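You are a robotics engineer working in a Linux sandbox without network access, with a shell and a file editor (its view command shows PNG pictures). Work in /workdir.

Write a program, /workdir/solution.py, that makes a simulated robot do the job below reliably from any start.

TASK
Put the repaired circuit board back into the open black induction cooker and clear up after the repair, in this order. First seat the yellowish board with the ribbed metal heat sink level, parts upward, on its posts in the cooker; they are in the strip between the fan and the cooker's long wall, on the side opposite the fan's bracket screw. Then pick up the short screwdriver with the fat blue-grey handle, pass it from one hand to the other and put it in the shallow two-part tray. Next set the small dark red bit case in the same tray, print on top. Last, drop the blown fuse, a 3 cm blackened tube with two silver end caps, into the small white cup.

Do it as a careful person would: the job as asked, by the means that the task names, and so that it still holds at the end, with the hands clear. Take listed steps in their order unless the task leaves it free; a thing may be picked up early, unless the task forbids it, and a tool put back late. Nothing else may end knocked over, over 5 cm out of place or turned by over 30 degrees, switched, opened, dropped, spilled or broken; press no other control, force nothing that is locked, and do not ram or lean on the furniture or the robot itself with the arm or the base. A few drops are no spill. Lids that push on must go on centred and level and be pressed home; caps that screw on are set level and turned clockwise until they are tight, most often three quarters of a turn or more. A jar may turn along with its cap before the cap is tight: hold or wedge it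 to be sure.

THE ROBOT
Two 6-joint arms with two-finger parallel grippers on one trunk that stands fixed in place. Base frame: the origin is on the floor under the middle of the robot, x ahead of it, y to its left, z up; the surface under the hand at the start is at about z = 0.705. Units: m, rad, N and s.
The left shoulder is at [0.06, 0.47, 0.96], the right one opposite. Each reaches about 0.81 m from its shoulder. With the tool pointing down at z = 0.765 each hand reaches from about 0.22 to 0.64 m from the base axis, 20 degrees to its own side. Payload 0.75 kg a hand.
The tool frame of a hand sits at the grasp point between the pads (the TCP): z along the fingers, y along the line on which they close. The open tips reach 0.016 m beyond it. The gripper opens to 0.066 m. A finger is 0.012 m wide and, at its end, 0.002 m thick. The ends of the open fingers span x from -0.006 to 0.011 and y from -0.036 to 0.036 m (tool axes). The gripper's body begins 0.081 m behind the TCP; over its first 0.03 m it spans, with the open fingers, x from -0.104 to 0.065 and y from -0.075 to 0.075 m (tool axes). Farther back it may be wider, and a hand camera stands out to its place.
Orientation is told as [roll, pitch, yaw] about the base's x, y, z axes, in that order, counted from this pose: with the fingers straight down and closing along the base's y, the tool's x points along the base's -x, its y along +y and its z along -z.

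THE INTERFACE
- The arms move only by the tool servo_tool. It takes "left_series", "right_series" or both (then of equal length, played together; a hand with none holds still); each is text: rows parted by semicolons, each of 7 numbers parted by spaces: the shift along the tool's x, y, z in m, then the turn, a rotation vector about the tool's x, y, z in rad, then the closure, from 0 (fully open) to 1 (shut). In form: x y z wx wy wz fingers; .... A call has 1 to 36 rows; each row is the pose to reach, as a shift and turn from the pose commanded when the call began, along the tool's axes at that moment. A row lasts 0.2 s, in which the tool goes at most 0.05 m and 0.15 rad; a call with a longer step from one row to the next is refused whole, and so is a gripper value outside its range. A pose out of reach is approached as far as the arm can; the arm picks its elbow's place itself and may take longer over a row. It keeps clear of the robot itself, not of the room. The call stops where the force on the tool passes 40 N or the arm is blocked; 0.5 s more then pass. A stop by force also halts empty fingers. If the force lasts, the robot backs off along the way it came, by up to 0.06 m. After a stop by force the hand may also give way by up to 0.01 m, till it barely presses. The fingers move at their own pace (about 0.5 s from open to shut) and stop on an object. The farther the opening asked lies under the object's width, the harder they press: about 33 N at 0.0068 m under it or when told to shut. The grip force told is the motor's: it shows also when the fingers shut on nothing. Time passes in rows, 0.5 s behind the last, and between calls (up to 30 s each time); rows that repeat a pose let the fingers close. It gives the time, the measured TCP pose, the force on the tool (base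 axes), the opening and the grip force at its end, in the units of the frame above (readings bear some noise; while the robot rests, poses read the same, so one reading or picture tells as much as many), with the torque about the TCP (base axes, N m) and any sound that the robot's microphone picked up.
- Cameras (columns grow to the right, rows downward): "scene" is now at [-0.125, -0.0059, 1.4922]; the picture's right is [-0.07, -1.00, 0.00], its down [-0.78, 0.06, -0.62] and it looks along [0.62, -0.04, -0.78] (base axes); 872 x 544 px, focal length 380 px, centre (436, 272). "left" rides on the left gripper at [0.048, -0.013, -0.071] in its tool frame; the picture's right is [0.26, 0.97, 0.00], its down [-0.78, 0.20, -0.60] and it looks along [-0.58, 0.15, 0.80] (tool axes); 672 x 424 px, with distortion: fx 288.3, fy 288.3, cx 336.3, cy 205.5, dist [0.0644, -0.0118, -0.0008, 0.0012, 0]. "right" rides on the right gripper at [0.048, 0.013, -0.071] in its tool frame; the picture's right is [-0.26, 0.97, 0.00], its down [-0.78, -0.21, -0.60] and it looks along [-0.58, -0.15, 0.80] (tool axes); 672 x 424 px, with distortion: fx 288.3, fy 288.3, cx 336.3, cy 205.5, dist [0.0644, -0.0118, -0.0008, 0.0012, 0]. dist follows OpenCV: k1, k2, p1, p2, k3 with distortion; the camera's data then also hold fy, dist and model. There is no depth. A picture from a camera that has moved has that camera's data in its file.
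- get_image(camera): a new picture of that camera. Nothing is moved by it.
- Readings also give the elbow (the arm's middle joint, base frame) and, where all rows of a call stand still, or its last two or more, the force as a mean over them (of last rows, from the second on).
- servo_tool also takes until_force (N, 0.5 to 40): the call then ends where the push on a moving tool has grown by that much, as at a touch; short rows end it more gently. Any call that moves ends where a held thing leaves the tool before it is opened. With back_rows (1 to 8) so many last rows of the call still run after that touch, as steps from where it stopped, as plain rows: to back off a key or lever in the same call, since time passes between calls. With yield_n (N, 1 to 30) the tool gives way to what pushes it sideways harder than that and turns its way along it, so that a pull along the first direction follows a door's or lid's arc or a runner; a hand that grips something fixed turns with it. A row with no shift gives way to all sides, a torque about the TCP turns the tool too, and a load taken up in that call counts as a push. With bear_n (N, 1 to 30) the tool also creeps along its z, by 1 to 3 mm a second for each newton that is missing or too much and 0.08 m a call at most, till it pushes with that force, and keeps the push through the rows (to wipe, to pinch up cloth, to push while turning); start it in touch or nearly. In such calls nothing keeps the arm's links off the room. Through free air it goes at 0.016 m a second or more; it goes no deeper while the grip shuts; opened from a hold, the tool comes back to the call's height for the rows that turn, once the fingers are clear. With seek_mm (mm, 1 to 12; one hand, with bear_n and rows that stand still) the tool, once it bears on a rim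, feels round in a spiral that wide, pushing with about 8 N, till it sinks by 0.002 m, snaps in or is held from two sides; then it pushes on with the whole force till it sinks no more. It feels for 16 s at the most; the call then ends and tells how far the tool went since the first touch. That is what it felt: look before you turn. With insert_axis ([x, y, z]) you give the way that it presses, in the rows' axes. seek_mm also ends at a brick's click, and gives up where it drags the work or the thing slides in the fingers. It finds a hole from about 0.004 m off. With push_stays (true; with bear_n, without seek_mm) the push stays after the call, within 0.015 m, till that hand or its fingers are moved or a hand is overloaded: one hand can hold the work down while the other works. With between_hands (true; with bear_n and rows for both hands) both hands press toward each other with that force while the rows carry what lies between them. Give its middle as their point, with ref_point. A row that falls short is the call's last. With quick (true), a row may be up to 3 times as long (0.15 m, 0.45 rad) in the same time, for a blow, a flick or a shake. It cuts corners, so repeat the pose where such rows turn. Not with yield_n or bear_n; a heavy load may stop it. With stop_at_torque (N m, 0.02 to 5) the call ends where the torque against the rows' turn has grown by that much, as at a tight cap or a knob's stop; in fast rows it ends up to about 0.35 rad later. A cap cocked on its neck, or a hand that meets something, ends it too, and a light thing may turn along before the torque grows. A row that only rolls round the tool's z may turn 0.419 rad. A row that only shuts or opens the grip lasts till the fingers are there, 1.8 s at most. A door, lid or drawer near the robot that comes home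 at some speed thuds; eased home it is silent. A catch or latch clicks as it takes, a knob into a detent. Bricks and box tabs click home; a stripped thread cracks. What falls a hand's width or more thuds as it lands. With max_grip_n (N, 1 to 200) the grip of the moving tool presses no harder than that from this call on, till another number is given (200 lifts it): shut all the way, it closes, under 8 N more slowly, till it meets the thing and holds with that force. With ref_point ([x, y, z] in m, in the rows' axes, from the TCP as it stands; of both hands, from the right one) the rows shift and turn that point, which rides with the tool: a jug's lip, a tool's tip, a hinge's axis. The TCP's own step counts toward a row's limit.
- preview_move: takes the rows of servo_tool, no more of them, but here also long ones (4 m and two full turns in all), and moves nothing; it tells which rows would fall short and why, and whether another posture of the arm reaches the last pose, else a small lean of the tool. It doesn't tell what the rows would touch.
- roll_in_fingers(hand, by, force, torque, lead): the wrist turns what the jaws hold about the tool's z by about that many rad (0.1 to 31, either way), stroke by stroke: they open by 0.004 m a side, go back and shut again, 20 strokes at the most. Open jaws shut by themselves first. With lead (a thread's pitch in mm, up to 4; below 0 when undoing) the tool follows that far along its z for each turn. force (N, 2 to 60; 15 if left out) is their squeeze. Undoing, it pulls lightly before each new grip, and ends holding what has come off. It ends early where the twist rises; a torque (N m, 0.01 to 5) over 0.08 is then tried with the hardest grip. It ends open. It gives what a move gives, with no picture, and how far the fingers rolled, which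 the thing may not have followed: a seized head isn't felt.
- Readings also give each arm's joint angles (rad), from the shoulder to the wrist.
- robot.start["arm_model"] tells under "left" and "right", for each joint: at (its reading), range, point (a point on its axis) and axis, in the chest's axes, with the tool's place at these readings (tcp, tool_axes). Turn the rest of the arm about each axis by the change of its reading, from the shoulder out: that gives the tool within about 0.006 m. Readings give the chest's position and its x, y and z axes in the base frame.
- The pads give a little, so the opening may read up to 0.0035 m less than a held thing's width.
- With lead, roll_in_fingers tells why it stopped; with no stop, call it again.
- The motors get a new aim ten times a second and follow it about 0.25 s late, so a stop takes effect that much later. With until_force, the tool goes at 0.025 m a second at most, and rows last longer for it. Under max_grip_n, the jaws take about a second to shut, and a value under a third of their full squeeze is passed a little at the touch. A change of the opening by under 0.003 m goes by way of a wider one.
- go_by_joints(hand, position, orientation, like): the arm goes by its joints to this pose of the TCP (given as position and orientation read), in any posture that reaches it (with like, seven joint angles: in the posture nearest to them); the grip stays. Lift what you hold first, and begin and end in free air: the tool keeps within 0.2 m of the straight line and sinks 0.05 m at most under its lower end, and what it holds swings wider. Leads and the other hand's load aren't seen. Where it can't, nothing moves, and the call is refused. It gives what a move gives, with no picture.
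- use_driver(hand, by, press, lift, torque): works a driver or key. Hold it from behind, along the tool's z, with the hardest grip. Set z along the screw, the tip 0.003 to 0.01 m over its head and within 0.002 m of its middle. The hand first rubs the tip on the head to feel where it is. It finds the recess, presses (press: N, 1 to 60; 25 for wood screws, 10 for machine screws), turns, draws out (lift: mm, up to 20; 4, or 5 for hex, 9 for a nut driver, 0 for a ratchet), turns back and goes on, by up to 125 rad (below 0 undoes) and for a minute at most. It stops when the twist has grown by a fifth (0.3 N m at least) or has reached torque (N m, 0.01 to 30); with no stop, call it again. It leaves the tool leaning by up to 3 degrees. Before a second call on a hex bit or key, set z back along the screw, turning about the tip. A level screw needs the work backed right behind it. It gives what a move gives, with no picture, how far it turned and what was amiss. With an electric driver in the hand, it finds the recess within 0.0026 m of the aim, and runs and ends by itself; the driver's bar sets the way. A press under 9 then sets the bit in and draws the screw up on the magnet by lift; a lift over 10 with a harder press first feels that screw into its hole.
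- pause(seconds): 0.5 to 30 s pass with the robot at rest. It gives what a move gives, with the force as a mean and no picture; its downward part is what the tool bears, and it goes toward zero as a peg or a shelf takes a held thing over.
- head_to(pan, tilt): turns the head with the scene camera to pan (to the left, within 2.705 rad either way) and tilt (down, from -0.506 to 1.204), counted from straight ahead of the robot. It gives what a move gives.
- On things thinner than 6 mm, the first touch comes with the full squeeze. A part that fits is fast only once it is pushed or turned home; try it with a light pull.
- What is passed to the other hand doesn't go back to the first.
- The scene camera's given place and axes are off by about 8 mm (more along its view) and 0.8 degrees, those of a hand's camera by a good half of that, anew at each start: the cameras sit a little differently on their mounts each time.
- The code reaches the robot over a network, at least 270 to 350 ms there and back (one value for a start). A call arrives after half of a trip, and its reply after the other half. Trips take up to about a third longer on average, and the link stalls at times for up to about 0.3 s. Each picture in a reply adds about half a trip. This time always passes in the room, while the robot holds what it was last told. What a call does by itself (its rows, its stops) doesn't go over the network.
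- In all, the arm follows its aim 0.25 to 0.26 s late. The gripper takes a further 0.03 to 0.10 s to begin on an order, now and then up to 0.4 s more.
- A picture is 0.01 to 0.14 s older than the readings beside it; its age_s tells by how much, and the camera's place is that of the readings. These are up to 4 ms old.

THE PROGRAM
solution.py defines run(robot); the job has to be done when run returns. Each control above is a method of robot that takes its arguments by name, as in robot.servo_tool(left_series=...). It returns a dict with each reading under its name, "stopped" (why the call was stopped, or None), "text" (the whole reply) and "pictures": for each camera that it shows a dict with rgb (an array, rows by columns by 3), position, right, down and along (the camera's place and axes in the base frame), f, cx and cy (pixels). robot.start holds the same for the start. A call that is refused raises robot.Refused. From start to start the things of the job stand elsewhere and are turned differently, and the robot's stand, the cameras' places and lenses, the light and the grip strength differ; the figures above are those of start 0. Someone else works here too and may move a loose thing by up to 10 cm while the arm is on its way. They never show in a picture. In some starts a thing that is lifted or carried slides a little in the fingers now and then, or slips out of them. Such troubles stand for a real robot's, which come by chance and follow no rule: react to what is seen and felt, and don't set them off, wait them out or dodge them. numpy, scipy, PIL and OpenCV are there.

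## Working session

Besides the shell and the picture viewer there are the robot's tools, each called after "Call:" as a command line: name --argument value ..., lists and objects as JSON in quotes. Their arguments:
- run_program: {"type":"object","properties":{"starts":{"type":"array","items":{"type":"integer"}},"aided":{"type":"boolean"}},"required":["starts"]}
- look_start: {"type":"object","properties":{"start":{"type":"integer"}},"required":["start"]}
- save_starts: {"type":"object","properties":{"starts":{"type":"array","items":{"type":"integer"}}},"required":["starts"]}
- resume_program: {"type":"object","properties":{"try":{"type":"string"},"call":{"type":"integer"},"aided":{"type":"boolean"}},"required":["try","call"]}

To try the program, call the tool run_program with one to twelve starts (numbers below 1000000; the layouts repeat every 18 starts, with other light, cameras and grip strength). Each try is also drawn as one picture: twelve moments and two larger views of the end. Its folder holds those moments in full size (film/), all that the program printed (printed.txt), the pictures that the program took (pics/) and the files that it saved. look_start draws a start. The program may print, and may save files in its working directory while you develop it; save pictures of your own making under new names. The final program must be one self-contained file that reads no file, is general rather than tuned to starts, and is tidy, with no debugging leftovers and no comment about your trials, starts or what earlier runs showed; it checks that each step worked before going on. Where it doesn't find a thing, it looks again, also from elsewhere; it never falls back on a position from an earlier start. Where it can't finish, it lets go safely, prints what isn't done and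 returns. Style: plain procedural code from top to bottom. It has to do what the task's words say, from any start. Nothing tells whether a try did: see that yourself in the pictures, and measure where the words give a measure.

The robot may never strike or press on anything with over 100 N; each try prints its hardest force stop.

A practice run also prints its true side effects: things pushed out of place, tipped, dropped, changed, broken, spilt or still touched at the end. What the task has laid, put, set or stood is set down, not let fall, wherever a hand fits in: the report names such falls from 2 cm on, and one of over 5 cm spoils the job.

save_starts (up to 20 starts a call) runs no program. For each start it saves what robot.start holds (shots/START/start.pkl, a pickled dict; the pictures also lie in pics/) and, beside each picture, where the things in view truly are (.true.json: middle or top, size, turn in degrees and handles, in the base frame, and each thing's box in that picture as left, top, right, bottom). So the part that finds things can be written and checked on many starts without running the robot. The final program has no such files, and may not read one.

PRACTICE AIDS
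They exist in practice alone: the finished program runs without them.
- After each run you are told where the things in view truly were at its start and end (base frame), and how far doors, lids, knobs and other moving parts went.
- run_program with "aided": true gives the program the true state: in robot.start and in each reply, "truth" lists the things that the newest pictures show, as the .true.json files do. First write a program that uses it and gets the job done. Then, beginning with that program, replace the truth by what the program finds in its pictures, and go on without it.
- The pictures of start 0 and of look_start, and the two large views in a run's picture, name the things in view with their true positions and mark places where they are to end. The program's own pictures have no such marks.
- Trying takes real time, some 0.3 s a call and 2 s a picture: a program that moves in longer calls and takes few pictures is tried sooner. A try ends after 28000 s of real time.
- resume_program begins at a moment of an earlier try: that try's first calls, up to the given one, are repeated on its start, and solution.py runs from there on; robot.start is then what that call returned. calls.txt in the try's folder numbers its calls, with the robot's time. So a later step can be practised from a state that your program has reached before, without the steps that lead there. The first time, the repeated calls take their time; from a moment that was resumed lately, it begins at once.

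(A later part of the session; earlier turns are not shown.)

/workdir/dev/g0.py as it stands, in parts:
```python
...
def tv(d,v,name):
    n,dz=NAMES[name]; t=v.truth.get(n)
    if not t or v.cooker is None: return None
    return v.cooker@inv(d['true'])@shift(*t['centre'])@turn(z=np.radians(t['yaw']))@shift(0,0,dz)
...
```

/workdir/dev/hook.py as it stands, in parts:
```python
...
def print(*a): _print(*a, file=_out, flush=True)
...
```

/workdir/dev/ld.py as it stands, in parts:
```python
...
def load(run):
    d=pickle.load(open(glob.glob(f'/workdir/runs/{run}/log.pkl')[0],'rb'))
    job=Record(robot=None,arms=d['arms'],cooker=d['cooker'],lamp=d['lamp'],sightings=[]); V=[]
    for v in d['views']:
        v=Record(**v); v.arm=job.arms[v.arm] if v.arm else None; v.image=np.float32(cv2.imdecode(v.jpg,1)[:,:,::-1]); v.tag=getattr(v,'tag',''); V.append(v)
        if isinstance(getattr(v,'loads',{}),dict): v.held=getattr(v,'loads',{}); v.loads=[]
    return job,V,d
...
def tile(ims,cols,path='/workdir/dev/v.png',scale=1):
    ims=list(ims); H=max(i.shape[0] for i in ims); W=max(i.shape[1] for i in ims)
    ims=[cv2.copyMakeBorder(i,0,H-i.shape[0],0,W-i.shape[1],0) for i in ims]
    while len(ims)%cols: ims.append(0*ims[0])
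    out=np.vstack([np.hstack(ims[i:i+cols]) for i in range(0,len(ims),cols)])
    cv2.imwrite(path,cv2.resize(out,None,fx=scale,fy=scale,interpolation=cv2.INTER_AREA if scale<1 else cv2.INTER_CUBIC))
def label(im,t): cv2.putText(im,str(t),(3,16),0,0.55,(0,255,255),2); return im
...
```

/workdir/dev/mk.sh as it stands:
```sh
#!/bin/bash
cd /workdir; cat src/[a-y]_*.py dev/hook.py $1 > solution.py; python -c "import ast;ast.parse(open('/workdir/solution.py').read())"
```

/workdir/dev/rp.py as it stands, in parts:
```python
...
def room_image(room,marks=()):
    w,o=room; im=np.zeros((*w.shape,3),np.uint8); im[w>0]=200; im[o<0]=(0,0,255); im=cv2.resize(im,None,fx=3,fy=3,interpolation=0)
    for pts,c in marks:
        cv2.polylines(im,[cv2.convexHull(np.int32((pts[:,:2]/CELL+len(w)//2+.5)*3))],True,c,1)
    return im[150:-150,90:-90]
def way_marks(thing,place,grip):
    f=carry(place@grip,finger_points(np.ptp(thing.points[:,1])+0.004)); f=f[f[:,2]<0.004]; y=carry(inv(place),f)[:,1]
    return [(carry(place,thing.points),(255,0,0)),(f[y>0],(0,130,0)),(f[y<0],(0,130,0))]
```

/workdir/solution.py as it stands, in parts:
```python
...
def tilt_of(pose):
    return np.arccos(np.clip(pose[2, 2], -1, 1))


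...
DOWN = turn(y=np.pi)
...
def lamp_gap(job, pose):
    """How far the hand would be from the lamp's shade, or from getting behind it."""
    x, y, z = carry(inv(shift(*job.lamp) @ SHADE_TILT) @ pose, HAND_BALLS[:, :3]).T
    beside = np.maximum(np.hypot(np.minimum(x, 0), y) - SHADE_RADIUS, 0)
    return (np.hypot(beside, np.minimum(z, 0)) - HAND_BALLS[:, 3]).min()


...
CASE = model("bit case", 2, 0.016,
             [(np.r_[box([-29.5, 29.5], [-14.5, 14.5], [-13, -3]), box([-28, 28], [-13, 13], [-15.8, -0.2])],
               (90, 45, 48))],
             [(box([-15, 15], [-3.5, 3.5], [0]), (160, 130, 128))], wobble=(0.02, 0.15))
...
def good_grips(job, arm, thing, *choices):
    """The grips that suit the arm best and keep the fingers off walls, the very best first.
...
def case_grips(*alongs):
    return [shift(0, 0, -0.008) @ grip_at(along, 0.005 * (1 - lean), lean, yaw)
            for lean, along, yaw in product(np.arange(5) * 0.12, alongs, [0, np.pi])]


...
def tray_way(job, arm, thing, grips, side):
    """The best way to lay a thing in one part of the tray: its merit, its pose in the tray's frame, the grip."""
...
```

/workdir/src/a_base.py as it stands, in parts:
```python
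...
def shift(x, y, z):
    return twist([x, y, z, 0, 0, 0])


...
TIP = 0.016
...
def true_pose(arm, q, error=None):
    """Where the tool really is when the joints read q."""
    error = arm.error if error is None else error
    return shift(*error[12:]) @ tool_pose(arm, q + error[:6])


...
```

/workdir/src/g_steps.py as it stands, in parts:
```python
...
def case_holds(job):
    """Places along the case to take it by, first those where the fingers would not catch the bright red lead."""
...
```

View /workdir/dev/v.png

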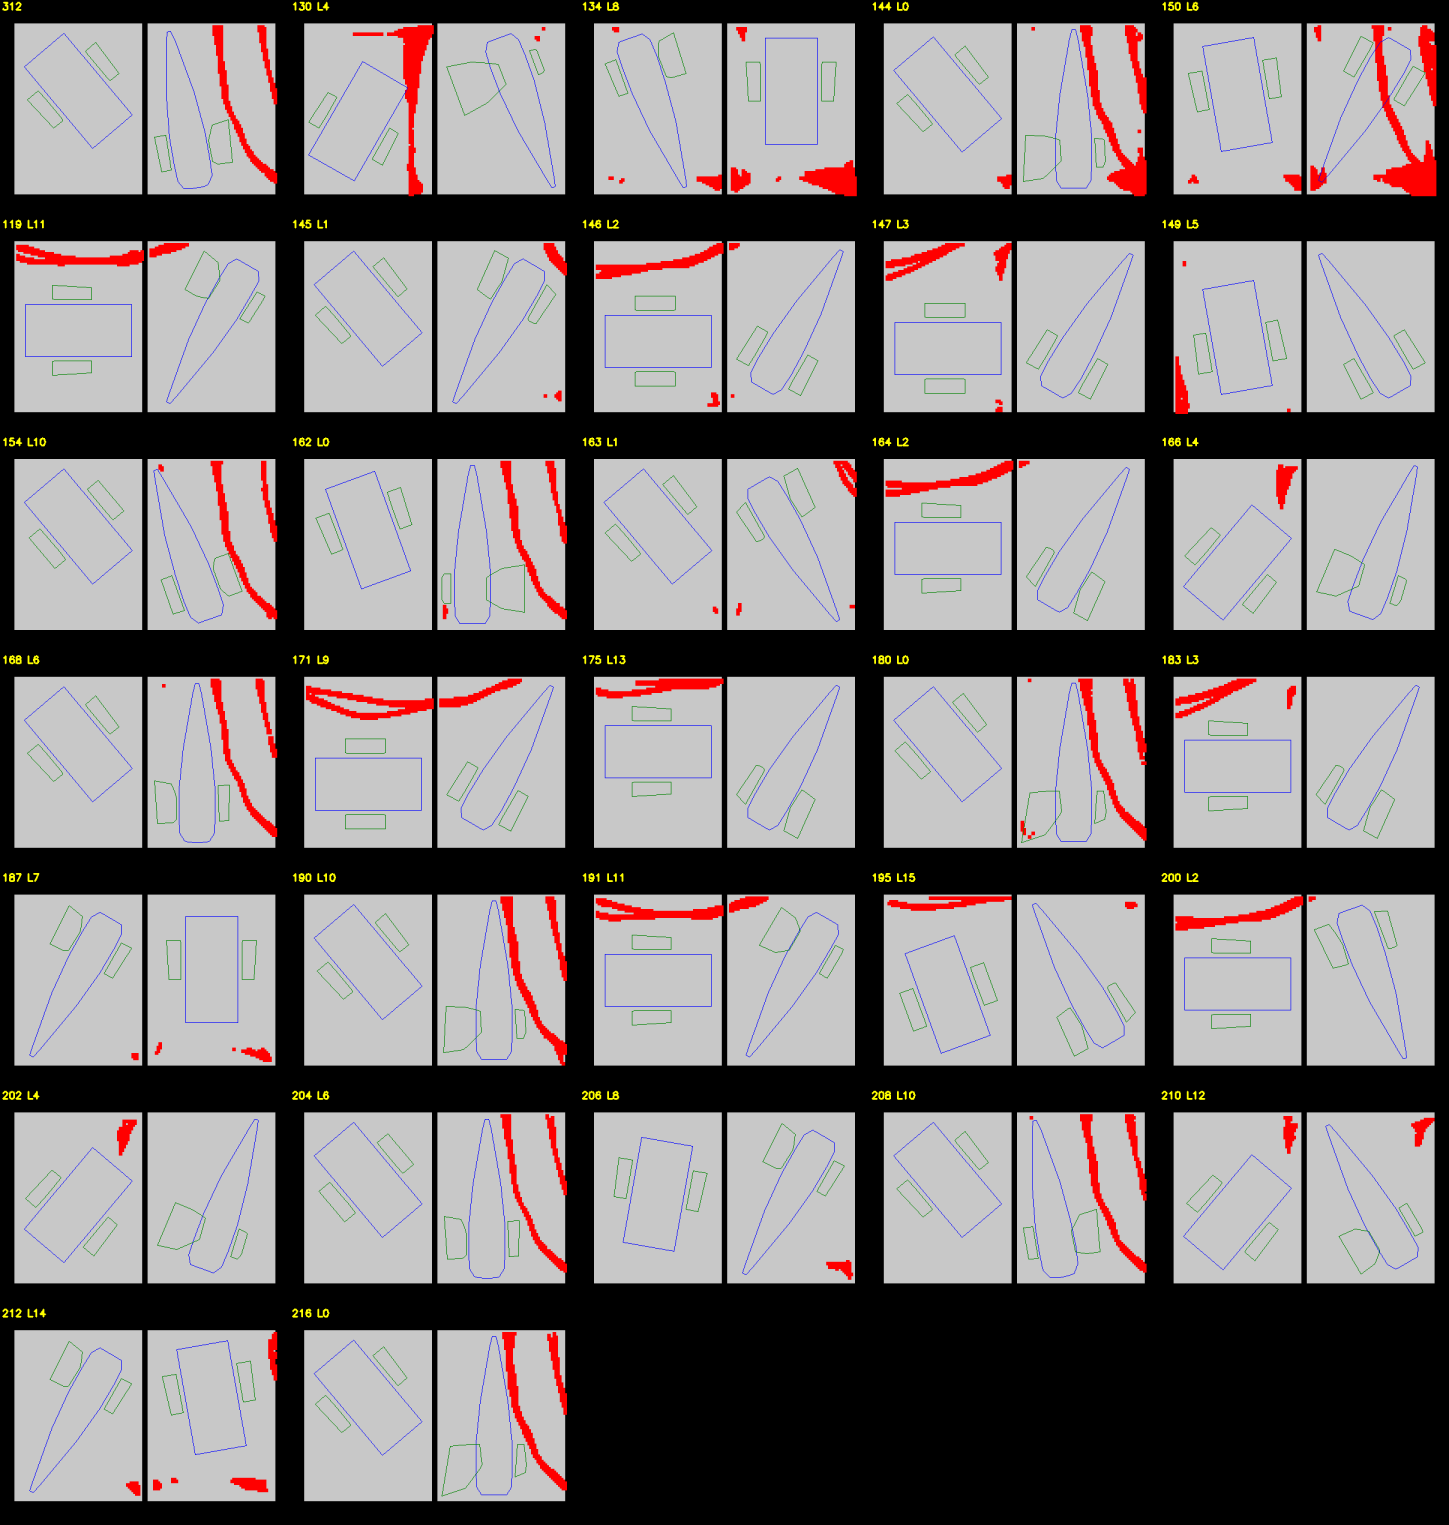

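```bash
cd /workdir; cat > dev/r5.py <<'E'
exec(open('/workdir/dev/rp.py').read())
ims=[]
for r in ['013_start130','015_start166','018_start202']:
    job,V,d=load(r); k=[v for v in V if any(n=='bit case' for n,_ in v.held.values())][0].n
    F=[n for n in d['notes'] if n[0]=='fit' and n[1]=='bit case' and len(n[2])==2 and n[2][1]<k]
    f=max([n for n in F if n[2]==F[-1][2]],key=lambda n:n[5][0][0])
    job.last_seen={**d['last'],'bit case':f[5][0][1]}; job.views=[V[n] for n in f[2]]; job.tried=[]; job.seated=True
    job.tray_room=[n for n in d['notes'] if n[0]=='place' and n[1]=='bit case'][0][2]; R=job.arms['right']
    for holds in (case_holds(job),[0]):
        G=good_grips(job,R,CASE,*[case_grips(a) for a in holds]); W=[tray_way(job,R,CASE,G,s) for s in (1,-1)]; m,p,g=max(W,key=lambda w:w[0])
        print(r,holds,len(G),'%.1f'%(m*1e3),g[:3,3]*1e3,g[:3,2],'tilt',tilt_of(job.last_seen['tray']@p@g@DOWN),'lamp',lamp_gap(job,job.last_seen['tray']@p@g))
        ims.append(room_image(job.tray_room,way_marks(CASE,p,g)))
tile(ims,2,scale=0.6)
E
timeout 570 python dev/r5.py; dev/mk.sh dev/full.py; python dev/names.py solution.py | head -1; cat src/[a-y]_*.py > /tmp/f.py; python dev/names.py /tmp/f.py
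```

```text
013_start130 [0.018, 0, -0.018] 4 17.5 [13.57  0.    3.77] [ 0.35  0.   -0.94] tilt 0.3626839039952438 lamp 0.056647790262768255
013_start130 [0] 3 16.7 [-2.87  0.    3.74] [ 0.24  0.   -0.97] tilt 0.24171721993882034 lamp 0.056224740536292464
015_start166 [0.018, 0, -0.018] 4 18.6 [13.57  0.    3.77] [ 0.35  0.   -0.94] tilt 0.3611855773148836 lamp 0.07068551665928116
015_start166 [0] 4 18.9 [-4.43  0.    3.77] [ 0.35  0.   -0.94] tilt 0.3622648932417082 lamp 0.07038494444849258
018_start202 [0.018, 0, -0.018] 4 18.4 [13.57  0.    3.77] [ 0.35  0.   -0.94] tilt 0.36246047668407433 lamp 0.06737031462651633
018_start202 [0] 3 18.7 [-2.87  0.    3.74] [ 0.24  0.   -0.97] tilt 0.24285792985098067 lamp 0.058174242642407684
unused: ['_']
unused: ['_']
long lines: []
```

Call:
run_program --starts '[220,238,256,222,217]' --aided true

```text
start 220: the program ran to its end; ended at 685 s after 235 calls; force stops 0; side effects: none; picture: runs/022_start220/film.png
truly, at the start (base frame, m): cooker circuit board middle [0.496, -0.029, 0.756], turned -116.0 degrees; stubby screwdriver middle [0.422, 0.218, 0.717], turned -90.0 degrees; sorting tray middle [0.606, -0.195, 0.716], turned -3.0 degrees; dark red bit case middle [0.452, -0.253, 0.713], turned 25.0 degrees; blackened fuse middle [0.43, 0.139, 0.716], turned -90.0 degrees; parts washing cup middle [0.64, 0.19, 0.73], turned -90.0 degrees; fan bracket screw middle [0.367, 0.023, 0.729], turned -88.0 degrees; induction cooker base middle [0.448, 0.084, 0.725], turned -88.0 degrees; stiff wire offcut middle [0.366, 0.375, 0.755], turned -5.0 degrees; red meter probe middle [0.369, 0.305, 0.71], turned 176.0 degrees; cooker mains cord middle [0.342, 0.37, 0.752]; digital multimeter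 dial middle [0.503, 0.317, 0.743], turned to -0.0 degrees (shut 0.0, open 135.0); black meter probe middle [0.374, 0.313, 0.71], turned 174.0 degrees; stiff wire offcut middle [0.379, 0.379, 0.757], turned 53.0 degrees; relay middle [0.362, 0.365, 0.74], turned -103.0 degrees; capacitor middle [0.392, 0.365, 0.737], turned 105.0 degrees
truly, at the end (base frame, m): cooker circuit board middle [0.543, 0.016, 0.728], turned -88.0 degrees; cooker's board posts top [0.541, 0.015, 0.715], turned -88.0 degrees; stubby screwdriver middle [0.658, -0.195, 0.717], turned -76.0 degrees; sorting tray middle [0.606, -0.194, 0.716], turned -2.0 degrees; dark red bit case middle [0.456, -0.252, 0.713], turned 26.0 degrees; blackened fuse middle [0.636, 0.192, 0.712], turned -16.0 degrees; parts washing cup middle [0.64, 0.19, 0.73], turned -90.0 degrees; cooker mains cord middle [0.342, 0.37, 0.752]; stiff wire offcut middle [0.366, 0.375, 0.755], turned -5.0 degrees; stiff wire offcut middle [0.357, 0.398, 0.753], turned -9.0 degrees; bridge rectifier middle [0.331, 0.389, 0.734], turned -119.0 degrees; stiff wire offcut middle [0.361, 0.393, 0.747], turned 128.0 degrees; stiff wire offcut middle [0.379, 0.379, 0.757], turned 53.0 degrees; relay middle [0.362, 0.365, 0.74], turned -103.0 degrees; turntable motor middle [0.376, 0.415, 0.757], turned -81.0 degrees; fan motor middle [0.339, -0.32, 0.726], turned -70.0 degrees
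truly, parts that move: digital multimeter dial turns from 0 (shut) to 135 (open) degrees: -0 at the start, -0 to -0 on the way, -0 at the end; cooker fan rotor turns from 0 (shut) to 360 (open) degrees: -0 at the start, -0 to -0 on the way, 0 at the end; torch switch slides from 0 (shut) to 5 (open) mm: 0 at the start, 0 to 0 on the way, 0 at the end; lamp shade turns from -25 (shut) to 25 (open) degrees: -0 at the start, -0 to -0 on the way, -0 at the end; lamp switch slides from 0 (shut) to 8 (open) mm: 8 at the start, 8 to 8 on the way, 8 at the end; clamp meter jaw lever turns from 0 (shut) to 24 (open) degrees: -0 at the start, -0 to -0 on the way, -0 at the end; small fan rotor turns from 0 (shut) to 360 (open) degrees: 0 at the start, 0 to 0 on the way, 0 at the end
NOT DONE setting the bit case in the tray

start 238: the program ran to its end; ended at 576 s after 208 calls; force stops 0; side effects: none; picture: runs/022_start238/film.png
truly, at the start (base frame, m): cooker circuit board middle [0.496, -0.029, 0.756], turned -116.0 degrees; stubby screwdriver middle [0.421, 0.218, 0.717], turned -90.0 degrees; sorting tray middle [0.606, -0.195, 0.716], turned -3.0 degrees; dark red bit case middle [0.452, -0.253, 0.713], turned 25.0 degrees; blackened fuse middle [0.43, 0.139, 0.716], turned -90.0 degrees; parts washing cup middle [0.64, 0.19, 0.73], turned -90.0 degrees; fan bracket screw middle [0.367, 0.023, 0.729], turned -88.0 degrees; induction cooker base middle [0.448, 0.084, 0.725], turned -88.0 degrees; cooker fan rotor middle [0.431, 0.016, 0.718], turned to -0.0 degrees (shut 0.0, open 360.0); red-tipped tester probe middle [0.388, -0.123, 0.716], turned 3.0 degrees; black-tipped tester probe middle [0.386, -0.11, 0.716], turned 3.0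 degrees; flat steel bar middle [0.362, -0.122, 0.708], turned -178.0 degrees; red meter probe middle [0.369, 0.305, 0.71], turned 176.0 degrees; black meter probe middle [0.374, 0.314, 0.71], turned 174.0 degrees; lamp shade middle [0.655, -0.242, 1.047], turned to -0.0 degrees (shut -25.0, open 25.0); cooker mains cord middle [0.342, 0.37, 0.752]
truly, at the end (base frame, m): cooker circuit board middle [0.542, 0.016, 0.728], turned -87.0 degrees; cooker's board posts top [0.541, 0.015, 0.715], turned -88.0 degrees; stubby screwdriver middle [0.654, -0.2, 0.717], turned -74.0 degrees; sorting tray middle [0.606, -0.195, 0.716], turned -2.0 degrees; dark red bit case middle [0.571, -0.201, 0.716], turned -62.0 degrees; blackened fuse middle [0.634, 0.186, 0.712], turned -27.0 degrees; parts washing cup middle [0.637, 0.19, 0.73], turned -91.0 degrees; cooker mains cord middle [0.342, 0.37, 0.752]; stiff wire offcut middle [0.366, 0.375, 0.755], turned -5.0 degrees; stiff wire offcut middle [0.357, 0.399, 0.753], turned -9.0 degrees; bridge rectifier middle [0.33, 0.389, 0.734], turned -119.0 degrees; stiff wire offcut middle [0.361, 0.393, 0.747], turned 128.0 degrees; stiff wire offcut middle [0.379, 0.379, 0.757], turned 53.0 degrees; relay middle [0.362, 0.365, 0.74], turned -103.0 degrees; turntable motor middle [0.376, 0.415, 0.757], turned -81.0 degrees; fan motor middle [0.339, -0.319, 0.726], turned -70.0 degrees
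truly, parts that move: cooker fan rotor turns from 0 (shut) to 360 (open) degrees: -0 at the start, -0 to -0 on the way, 0 at the end; lamp shade turns from -25 (shut) to 25 (open) degrees: -0 at the start, -0 to -0 on the way, -0 at the end; digital multimeter dial turns from 0 (shut) to 135 (open) degrees: -0 at the start, -0 to -0 on the way, -0 at the end; torch switch slides from 0 (shut) to 5 (open) mm: 0 at the start, 0 to 0 on the way, 0 at the end; lamp switch slides from 0 (shut) to 8 (open) mm: 8 at the start, 8 to 8 on the way, 8 at the end; clamp meter jaw lever turns from 0 (shut) to 24 (open) degrees: -0 at the start, -0 to -0 on the way, -0 at the end; small fan rotor turns from 0 (shut) to 360 (open) degrees: 0 at the start, 0 to 0 on the way, 0 at the end

start 256: the program ran to its end; ended at 517 s after 187 calls; force stops 0; side effects: none; picture: runs/022_start256/film.png
truly, at the start (base frame, m): cooker circuit board middle [0.496, -0.029, 0.756], turned -116.0 degrees; stubby screwdriver middle [0.422, 0.218, 0.717], turned -90.0 degrees; sorting tray middle [0.606, -0.195, 0.716], turned -3.0 degrees; dark red bit case middle [0.452, -0.253, 0.713], turned 25.0 degrees; blackened fuse middle [0.43, 0.139, 0.716], turned -90.0 degrees; parts washing cup middle [0.64, 0.19, 0.73], turned -90.0 degrees; lamp shade middle [0.655, -0.242, 1.047], turned to -0.0 degrees (shut -25.0, open 25.0); stiff wire offcut middle [0.366, 0.375, 0.755], turned -5.0 degrees; fan bracket screw middle [0.367, 0.023, 0.729], turned -88.0 degrees; induction cooker base middle [0.448, 0.084, 0.725], turned -88.0 degrees; cooker mains cord middle [0.342, 0.37, 0.752]; red meter probe middle [0.369, 0.305, 0.71], turned 176.0 degrees; stiff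 wire offcut middle [0.379, 0.379, 0.757], turned 53.0 degrees; red-tipped tester probe middle [0.388, -0.123, 0.716], turned 3.0 degrees; digital multimeter dial middle [0.503, 0.317, 0.743], turned to -0.0 degrees (shut 0.0, open 135.0); relay middle [0.362, 0.365, 0.74], turned -103.0 degrees
truly, at the end (base frame, m): cooker circuit board middle [0.54, 0.015, 0.728], turned -89.0 degrees; cooker's board posts top [0.541, 0.015, 0.715], turned -88.0 degrees; stubby screwdriver middle [0.655, -0.198, 0.717], turned -69.0 degrees; sorting tray middle [0.602, -0.197, 0.716], turned -2.0 degrees; dark red bit case middle [0.563, -0.193, 0.716], turned -62.0 degrees; blackened fuse middle [0.638, 0.195, 0.712], turned -18.0 degrees; parts washing cup middle [0.64, 0.19, 0.73], turned -90.0 degrees; cooker mains cord middle [0.342, 0.37, 0.752]; stiff wire offcut middle [0.366, 0.375, 0.755], turned -5.0 degrees; stiff wire offcut middle [0.357, 0.398, 0.753], turned -9.0 degrees; bridge rectifier middle [0.331, 0.389, 0.734], turned -119.0 degrees; stiff wire offcut middle [0.361, 0.393, 0.747], turned 128.0 degrees; stiff wire offcut middle [0.379, 0.379, 0.757], turned 53.0 degrees; relay middle [0.362, 0.365, 0.74], turned -103.0 degrees; turntable motor middle [0.376, 0.415, 0.757], turned -81.0 degrees; fan motor middle [0.339, -0.32, 0.726], turned -70.0 degrees
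truly, parts that move: lamp shade turns from -25 (shut) to 25 (open) degrees: -0 at the start, -0 to -0 on the way, -0 at the end; digital multimeter dial turns from 0 (shut) to 135 (open) degrees: -0 at the start, -0 to -0 on the way, -0 at the end; cooker fan rotor turns from 0 (shut) to 360 (open) degrees: -0 at the start, -0 to -0 on the way, -0 at the end; torch switch slides from 0 (shut) to 5 (open) mm: 0 at the start, 0 to 0 on the way, 0 at the end; lamp switch slides from 0 (shut) to 8 (open) mm: 8 at the start, 8 to 8 on the way, 8 at the end; clamp meter jaw lever turns from 0 (shut) to 24 (open) degrees: -0 at the start, -0 to -0 on the way, -0 at the end; small fan rotor turns from 0 (shut) to 360 (open) degrees: 0 at the start, 0 to 0 on the way, 0 at the end; needle multimeter dial turns from 0 (shut) to 80 (open) degrees: 0 at the start, 0 to 0 on the way, 0 at the end

start 222: the program ran to its end; ended at 541 s after 194 calls; force stops 0; side effects: none; picture: runs/022_start222/film.png
truly, at the start (base frame, m): cooker circuit board middle [0.546, -0.079, 0.756], turned -116.0 degrees; cooker's board posts top [0.591, -0.035, 0.715], turned -88.0 degrees; stubby screwdriver middle [0.471, 0.168, 0.717], turned -90.0 degrees; sorting tray middle [0.55, -0.28, 0.716], turned -90.0 degrees; dark red bit case middle [0.432, -0.235, 0.713], turned 64.0 degrees; blackened fuse middle [0.48, 0.089, 0.716], turned -90.0 degrees; parts washing cup middle [0.69, 0.14, 0.73], turned -90.0 degrees; cooker mains cord middle [0.392, 0.32, 0.752]; stiff wire offcut middle [0.416, 0.325, 0.755], turned -5.0 degrees; stiff wire offcut middle [0.429, 0.329, 0.757], turned 53.0 degrees; red meter probe middle [0.419, 0.255, 0.71], turned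 176.0 degrees; relay middle [0.412, 0.315, 0.74], turned -103.0 degrees; black meter probe middle [0.424, 0.264, 0.71], turned 174.0 degrees; capacitor middle [0.442, 0.315, 0.737], turned 105.0 degrees; stiff wire offcut middle [0.411, 0.343, 0.747], turned 128.0 degrees; stiff wire offcut middle [0.407, 0.349, 0.753], turned -9.0 degrees
truly, at the end (base frame, m): cooker circuit board middle [0.594, -0.035, 0.728], turned -88.0 degrees; cooker's board posts top [0.591, -0.035, 0.715], turned -88.0 degrees; stubby screwdriver middle [0.551, -0.297, 0.717], turned 167.0 degrees; sorting tray middle [0.551, -0.279, 0.716], turned -90.0 degrees; dark red bit case middle [0.549, -0.24, 0.716], turned -30.0 degrees; blackened fuse middle [0.682, 0.141, 0.712], turned -94.0 degrees; parts washing cup middle [0.688, 0.14, 0.73], turned -90.0 degrees; cooker mains cord middle [0.392, 0.32, 0.752]; stiff wire offcut middle [0.407, 0.349, 0.753], turned -9.0 degrees; stiff wire offcut middle [0.416, 0.325, 0.755], turned -5.0 degrees; stiff wire offcut middle [0.411, 0.343, 0.747], turned 128.0 degrees; turntable motor middle [0.426, 0.365, 0.757], turned -81.0 degrees; ceramic terminal middle [0.4, 0.373, 0.737], turned 143.0 degrees; stiff wire offcut middle [0.429, 0.329, 0.757], turned 53.0 degrees; fan motor middle [0.389, -0.369, 0.726], turned -70.0 degrees; relay middle [0.412, 0.315, 0.74], turned -103.0 degrees
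truly, parts that move: digital multimeter dial turns from 0 (shut) to 135 (open) degrees: -0 at the start, -0 to -0 on the way, -0 at the end; cooker fan rotor turns from 0 (shut) to 360 (open) degrees: -0 at the start, -0 to -0 on the way, -0 at the end; torch switch slides from 0 (shut) to 5 (open) mm: 0 at the start, 0 to 0 on the way, 0 at the end; lamp shade turns from -25 (shut) to 25 (open) degrees: -0 at the start, -0 to -0 on the way, -0 at the end; small fan rotor turns from 0 (shut) to 360 (open) degrees: 0 at the start, 0 to 0 on the way, 0 at the end; needle multimeter dial turns from 0 (shut) to 80 (open) degrees: 0 at the start, 0 to 0 on the way, 0 at the end

start 217: the program ran to its end; ended at 529 s after 201 calls; force stops 0; side effects: none; picture: runs/022_start217/film.png
truly, at the start (base frame, m): cooker circuit board middle [0.446, 0.021, 0.756], turned -116.0 degrees; stubby screwdriver middle [0.372, 0.268, 0.717], turned -90.0 degrees; sorting tray middle [0.509, -0.167, 0.716], turned 93.0 degrees; dark red bit case middle [0.379, -0.203, 0.713], turned -87.0 degrees; blackened fuse middle [0.38, 0.189, 0.716], turned -90.0 degrees; parts washing cup middle [0.593, 0.222, 0.73], turned 4.0 degrees; red-tipped tester probe middle [0.338, -0.073, 0.716], turned 3.0 degrees; black-tipped tester probe middle [0.336, -0.06, 0.716], turned 3.0 degrees; flat steel bar middle [0.312, -0.072, 0.708], turned -178.0 degrees; induction cooker base middle [0.398, 0.134, 0.725], turned -88.0 degrees; fan bracket screw middle [0.317, 0.073, 0.729], turned -88.0 degrees; digital multimeter dial middle [0.453, 0.367, 0.743], turned to -0.0 degrees (shut 0.0, open 135.0); red meter probe middle [0.319, 0.355, 0.71], turned 176.0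 degrees; cooker fan rotor middle [0.381, 0.066, 0.718], turned to -0.0 degrees (shut 0.0, open 360.0); black meter probe middle [0.324, 0.363, 0.71], turned 174.0 degrees; digital multimeter middle [0.469, 0.383, 0.743], turned 6.0 degrees
truly, at the end (base frame, m): cooker circuit board middle [0.492, 0.064, 0.728], turned -88.0 degrees; cooker's board posts top [0.492, 0.064, 0.715], turned -88.0 degrees; stubby screwdriver middle [0.522, -0.197, 0.723], turned 38.0 degrees; sorting tray middle [0.509, -0.167, 0.716], turned 93.0 degrees; dark red bit case middle [0.501, -0.13, 0.716], turned -37.0 degrees; blackened fuse middle [0.595, 0.219, 0.712], turned 13.0 degrees; parts washing cup middle [0.593, 0.222, 0.73], turned 4.0 degrees; cooker mains cord middle [0.292, 0.42, 0.752]; stiff wire offcut middle [0.316, 0.425, 0.755], turned -5.0 degrees; stiff wire offcut middle [0.329, 0.429, 0.757], turned 53.0 degrees; relay middle [0.312, 0.415, 0.74], turned -103.0 degrees; stiff wire offcut middle [0.307, 0.448, 0.753], turned -9.0 degrees; stiff wire offcut middle [0.311, 0.443, 0.747], turned 128.0 degrees; bridge rectifier middle [0.281, 0.439, 0.734], turned -119.0 degrees; turntable motor middle [0.326, 0.465, 0.757], turned -81.0 degrees; fan motor middle [0.289, -0.27, 0.726], turned -70.0 degrees
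truly, parts that move: digital multimeter dial turns from 0 (shut) to 135 (open) degrees: -0 at the start, -0 to -0 on the way, -0 at the end; cooker fan rotor turns from 0 (shut) to 360 (open) degrees: -0 at the start, -0 to -0 on the way, 0 at the end; torch switch slides from 0 (shut) to 5 (open) mm: 0 at the start, 0 to 0 on the way, 0 at the end; clamp meter jaw lever turns from 0 (shut) to 24 (open) degrees: -0 at the start, -0 to -0 on the way, -0 at the end; small fan rotor turns from 0 (shut) to 360 (open) degrees: 0 at the start, 0 to 0 on the way, 0 at the end
```

```bash
cd /workdir; python dev/rep.py 022 | grep -v '^ *$' | grep -v 'film capacitor'; grep -n "stow_case" -A14 runs/022_start220/dev.txt | head -60
```

```text
### 217 L1 
   | | bo:72 c63 Hl26.6 bo:78 | tr:79 sc:53 c52 Hl17.1 Hr19.3 c48 sc:67 | bi:64 tr:72 c44 Hr28.9 c53 bi:67 | cu:60 fu:55 c59 Hl5.1 c61 cu:59 in |  t528
### 220 L4 NOT DONE setting the bit case in the tray | 
   | | bo:72 c63 Hr26.7 (feel@20 0.62: -0.3 1.2 1.2|3.6) (feel@21 0.61: -0.0 -1.0 -1.6|-3.9) bo:77 | tr:76 sc:53 c51 Hl17.1 Hr19.3 (held@29 3.2 3.0 6.1) c63 sc:50 | bi:68 tr:72 c64 Hr29.1 
   !A setback in setting the bit case in the tray: the bit case slipped out of the right hand.
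   !MOVED dark red bit case v36-37 [0.004 0.001 0.   ] yaw 1 tilt 0
   bi:70 tr:69 
   !A setback in setting the bit case in the tray: the right hand cannot reach the tray.
   bi:71 tr:72 
   !A setback in setting the bit case in the tray: the right hand cannot reach the tray.
   bi:70 tr:68 
   !A setback in setting the bit case in the tray: the right hand cannot reach the tray.
   bi:71 tr:67 
   !A setback in setting the bit case in the tray: the right hand cannot reach the tray.
   bi:71 tr:68 
   !A setback in setting the bit case in the tray: the right hand cannot reach the tray.
   bi:71 tr:70 
   !A setback in setting the bit case in the tray: the right hand cannot reach the tray.
   bi:71 tr:69 
   !A setback in setting the bit case in the tray: the right hand cannot reach the tray.
   !Not done: setting the bit case in the tray, because the right hand cannot reach the tray.
   | | cu:58 fu:57 c56 Hl5.3 c58 cu:63 in |  t685
### 222 L6 
   | | bo:71 c60 Hr26.7 bo:72 | tr:70 sc:52 c49 Hl17.1 Hr19.4 (held@29 5.2 -1.5 -6.4) c60 sc:45 | bi:71 tr:65 c62 Hr29.0 c58 bi:64 | cu:51 fu:65 c58 Hl5.2 c50 cu:62 empty in |  t540
### 238 L4 
   | | bo:67 c62 Hr26.5 bo:72 | tr:72 sc:55 c57 Hl17.3 Hr19.3 c59 sc:61 | bi:70 tr:65 c59 Hr28.9 
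   !A setback in setting the bit case in the tray: the bit case slipped out of the right hand.
   !MOVED dark red bit case v36-37 [0.009 0.005 0.   ] yaw -3 tilt 0
   bi:72 tr:65 c63 Hr29.0 c46 bi:59 | cu:58 fu:71 c67 Hl5.1 c52 cu:64 in |  t575
### 256 L4 
   | | bo:73 c61 Hr26.7 bo:75 | tr:84 sc:54 c46 Hl17.1 Hr19.4 (held@29 1.5 1.1 5.3) c64 
   !MOVED sorting tray v29-30 [-0.004 -0.002  0.   ] yaw 1 tilt 0
   sc:61 | bi:71 tr:65 c62 Hr29.1 c48 bi:68 | cu:62 fu:74 c64 Hl5.2 c61 cu:64 in |  t516
47:== stow_case v32 t354 real 794s cpu 128
48- fit bit case [0] 0.69 [7.7 -11.9 0.0 2 t0]
49- fit bit case [32] 0.63 [-2.4 0.5 2.1 -0 t0]
50- fit bit case [33] 0.63 [-2.0 0.2 2.1 -0 t0]
51- fit bit case [32, 33] 0.68 [-2.2 0.7 1.3 -0 t0]
52- fit tray [34] 0.67 [-1.3 -0.2 -0.8 -0 t0]
53- fit tray [35] 0.81 [-2.3 -0.5 -0.5 -0 t0]
54- fit tray [34, 35] 0.72 [-1.6 -0.4 -0.8 -0 t0]
55- place bit case -39 2 -3 yaw -60 roll 0.00 pitch 0.00 lean 0.36
56- confirm bit case v36 0.64 [-2.2 0.7 1.3 -0 t0] -> [-3.6 0.3 1.3 -0 t0] 
57- hold r bit case v37 open 29.1 lean 0.37
58-A setback in setting the bit case in the tray: the bit case slipped out of the right hand.
59-  MOVED dark red bit case v36-37 [0.004 0.001 0.   ] yaw 1 tilt 0
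60- fit bit case [37] 0.70 [-2.3 1.2 1.7 -1 t0]
61- fit bit case [38] 0.66 [-1.7 1.0 1.7 -1 t0]
```

```bash
cd /workdir; cat > dev/r6.py <<'E'
exec(open('/workdir/dev/g0.py').read())
ims=[]
for r in ['022_start220','022_start238','022_start256']:
    job,V,d=load(r); R=job.arms['right']; P=tv(d,V[36],'bit case'); print(r)
    for t,n,A,s in d['reads']:
        if n in (37,):
            q,f,tq,o,g=A['right']; h=inv(P)@true_pose(R,q); 
            print('  t%.1f tip'%t,(h@shift(0,0,TIP))[:3,3]*1e3,'open %.1f grip %.0f'%(o*1e3,g),np.array(f),s)
    for n in (36,37,38): ims.append(label(bgr(V[n])[0:330,150:520].copy(),'%s v%d'%(r[-3:],n)))
job,V,d=load('022_start217')
for n in (29,30,31): ims.append(label(bgr(V[n])[0:330,150:520].copy(),'217 v%d'%n))
tile(ims,6,scale=0.7)
E
timeout 570 python dev/r6.py | cut -c1-150; grep -n "screwdriver" runs/022_start217/dev.txt
```

```text
022_start220
  t405.8 tip [-2.77  3.18 34.8 ] open 40.1 grip 0 [  9.    5.1 -10.4] None
  t407.0 tip [16.19  2.38 21.75] open 40.1 grip 0 [-12.4  -7.5   4.2] None
  t408.5 tip [16.81  2.35  1.26] open 40.1 grip 0 [-11.4  -6.1   7.1] None
  t410.2 tip [16.97  2.1  -9.51] open 40.1 grip 0 [-11.   -6.4   7.9] None
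  t412.2 tip [17.71  1.99 -9.6 ] open 29.1 grip 29 [-6.  -4.4  6.6] None
  t413.9 tip [17.97  1.77 28.37] open 0.0 grip 23 [12.2  8.  -9.5] None
  t417.0 tip [16.8   1.59 28.21] open 65.8 grip 0 [-4.2 -3.1  0.3] None
  t420.3 tip [-34.47  -2.72  88.45] open 65.8 grip 0 [-15.3  -7.5   1.2] None
022_start238
  t396.3 tip [-5.18  2.03 31.66] open 40.2 grip 0 [-1.3 -0.4  3.6] None
  t397.8 tip [15.31  2.26 18.18] open 40.2 grip 0 [-12.7  -7.4   4.7] None
  t399.3 tip [17.53  2.09 -0.38] open 40.2 grip 0 [-12.1  -6.2   7.5] None
  t401.0 tip [ 17.78   1.6  -11.  ] open 40.2 grip 0 [-7.9 -4.9  6.5] None
  t403.1 tip [ 18.63   2.19 -11.  ] open 28.9 grip 29 [-12.1  -6.5   5.9] None
  t404.8 tip [18.84  1.08 26.52] open 30.2 grip 0 [12.3  7.9 -9.5] None
  t408.5 tip [16.82  1.76 26.84] open 0.0 grip 23 [-1.5 -0.1  0.8] stopped in row 1 (right hand): the held thing left the tool; the commanded pose is 
  t410.8 tip [18.53  1.12 27.32] open 65.6 grip 0 [-0.5 -0.6 -0.8] None
  t414.0 tip [-34.8   -6.8   90.02] open 65.6 grip 0 [-14.5  -7.4   0.1] None
022_start256
  t387.6 tip [-1.84  0.79 32.92] open 40.0 grip 0 [-6.4 -3.   5.4] None
  t388.9 tip [17.07  1.35 17.98] open 40.0 grip 0 [-14.6  -7.5   4.3] None
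  t390.4 tip [18.52  1.    0.4 ] open 40.0 grip 0 [-11.9  -6.4   7. ] None
  t391.6 tip [18.85  1.21 -0.48] open 40.0 grip 0 [2.8 1.6 4.4] None
  t392.8 tip [16.89  2.2  -1.25] open 40.0 grip 0 [11.   5.1 -8.9] None
  t393.9 tip [17.82  1.9  -1.01] open 40.0 grip 0 [ 9.6  6.4 -7.6] None
  t395.5 tip [ 17.32   0.78 -10.93] open 40.0 grip 0 [-11.8  -7.    7. ] None
  t397.6 tip [ 17.98   0.7  -10.91] open 29.1 grip 27 [-7.1 -4.1  5.6] None
  t399.6 tip [15.78  0.23 35.58] open 29.1 grip 27 [ 11.3   7.8 -11.3] None
  t405.8 tip [125.25   8.97  34.25] open 29.1 grip 27 [-25.8 -20.    3.7] None
20:== stow_screwdriver v24 t196 real 421s cpu 58
25: place screwdriver 33 4 -5 yaw 120 roll -0.15 pitch 0.00 lean 0.30
26: fit screwdriver [26] 0.59 0.34 [1.5 -0.4 -1.1 -3 t3]
27: fit screwdriver [27] 0.50 [0.8 0.4 -1.5 -1 t3]
28: fit screwdriver [26, 27] 0.53 [0.9 -0.1 -2.5 -1 t3]
29: fit screwdriver [27] 0.24 0.23 [14.6 31.3 1.2 132 t3]
30: fit screwdriver [26, 27] 0.21 [-24.0 37.6 31.9 119 t3]
31: fit screwdriver [27] 0.31 0.26 [0.1 29.7 -1.9 179 t3]
32: fit screwdriver [26, 27] 0.30 [2.6 30.6 0.6 173 t3]
33: confirm screwdriver v28 0.52 [0.9 -0.1 -2.5 -1 t3] -> [0.2 0.0 -2.5 -1 t3] 
34: hold l screwdriver v29 open 17.1 lean 0.05
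35: hold r screwdriver v29 open 19.3 lean 1.19
36: place screwdriver 33 4 -5 yaw 120 roll -0.15 pitch 0.00 lean 0.30
37:  held r screwdriver v29 true-mine (tool) -1.2 -2.7 1.0 yaw 33/33 tilt 141/8
39: fit screwdriver [30] 0.66 0.35 [-4.5 0.9 4.7 -3 t90]
40: fit screwdriver [31] 0.61 0.20 [-2.2 -2.7 3.6 1 t90]
41: fit screwdriver [30, 31] 0.67 [-1.2 0.4 -0.2 -1 t90]
42: fit screwdriver [31] 0.36 [-25.3 -20.3 3.9 -180 t90]
43: fit screwdriver [30, 31] 0.34 [-24.6 -17.6 0.3 179 t90]
```

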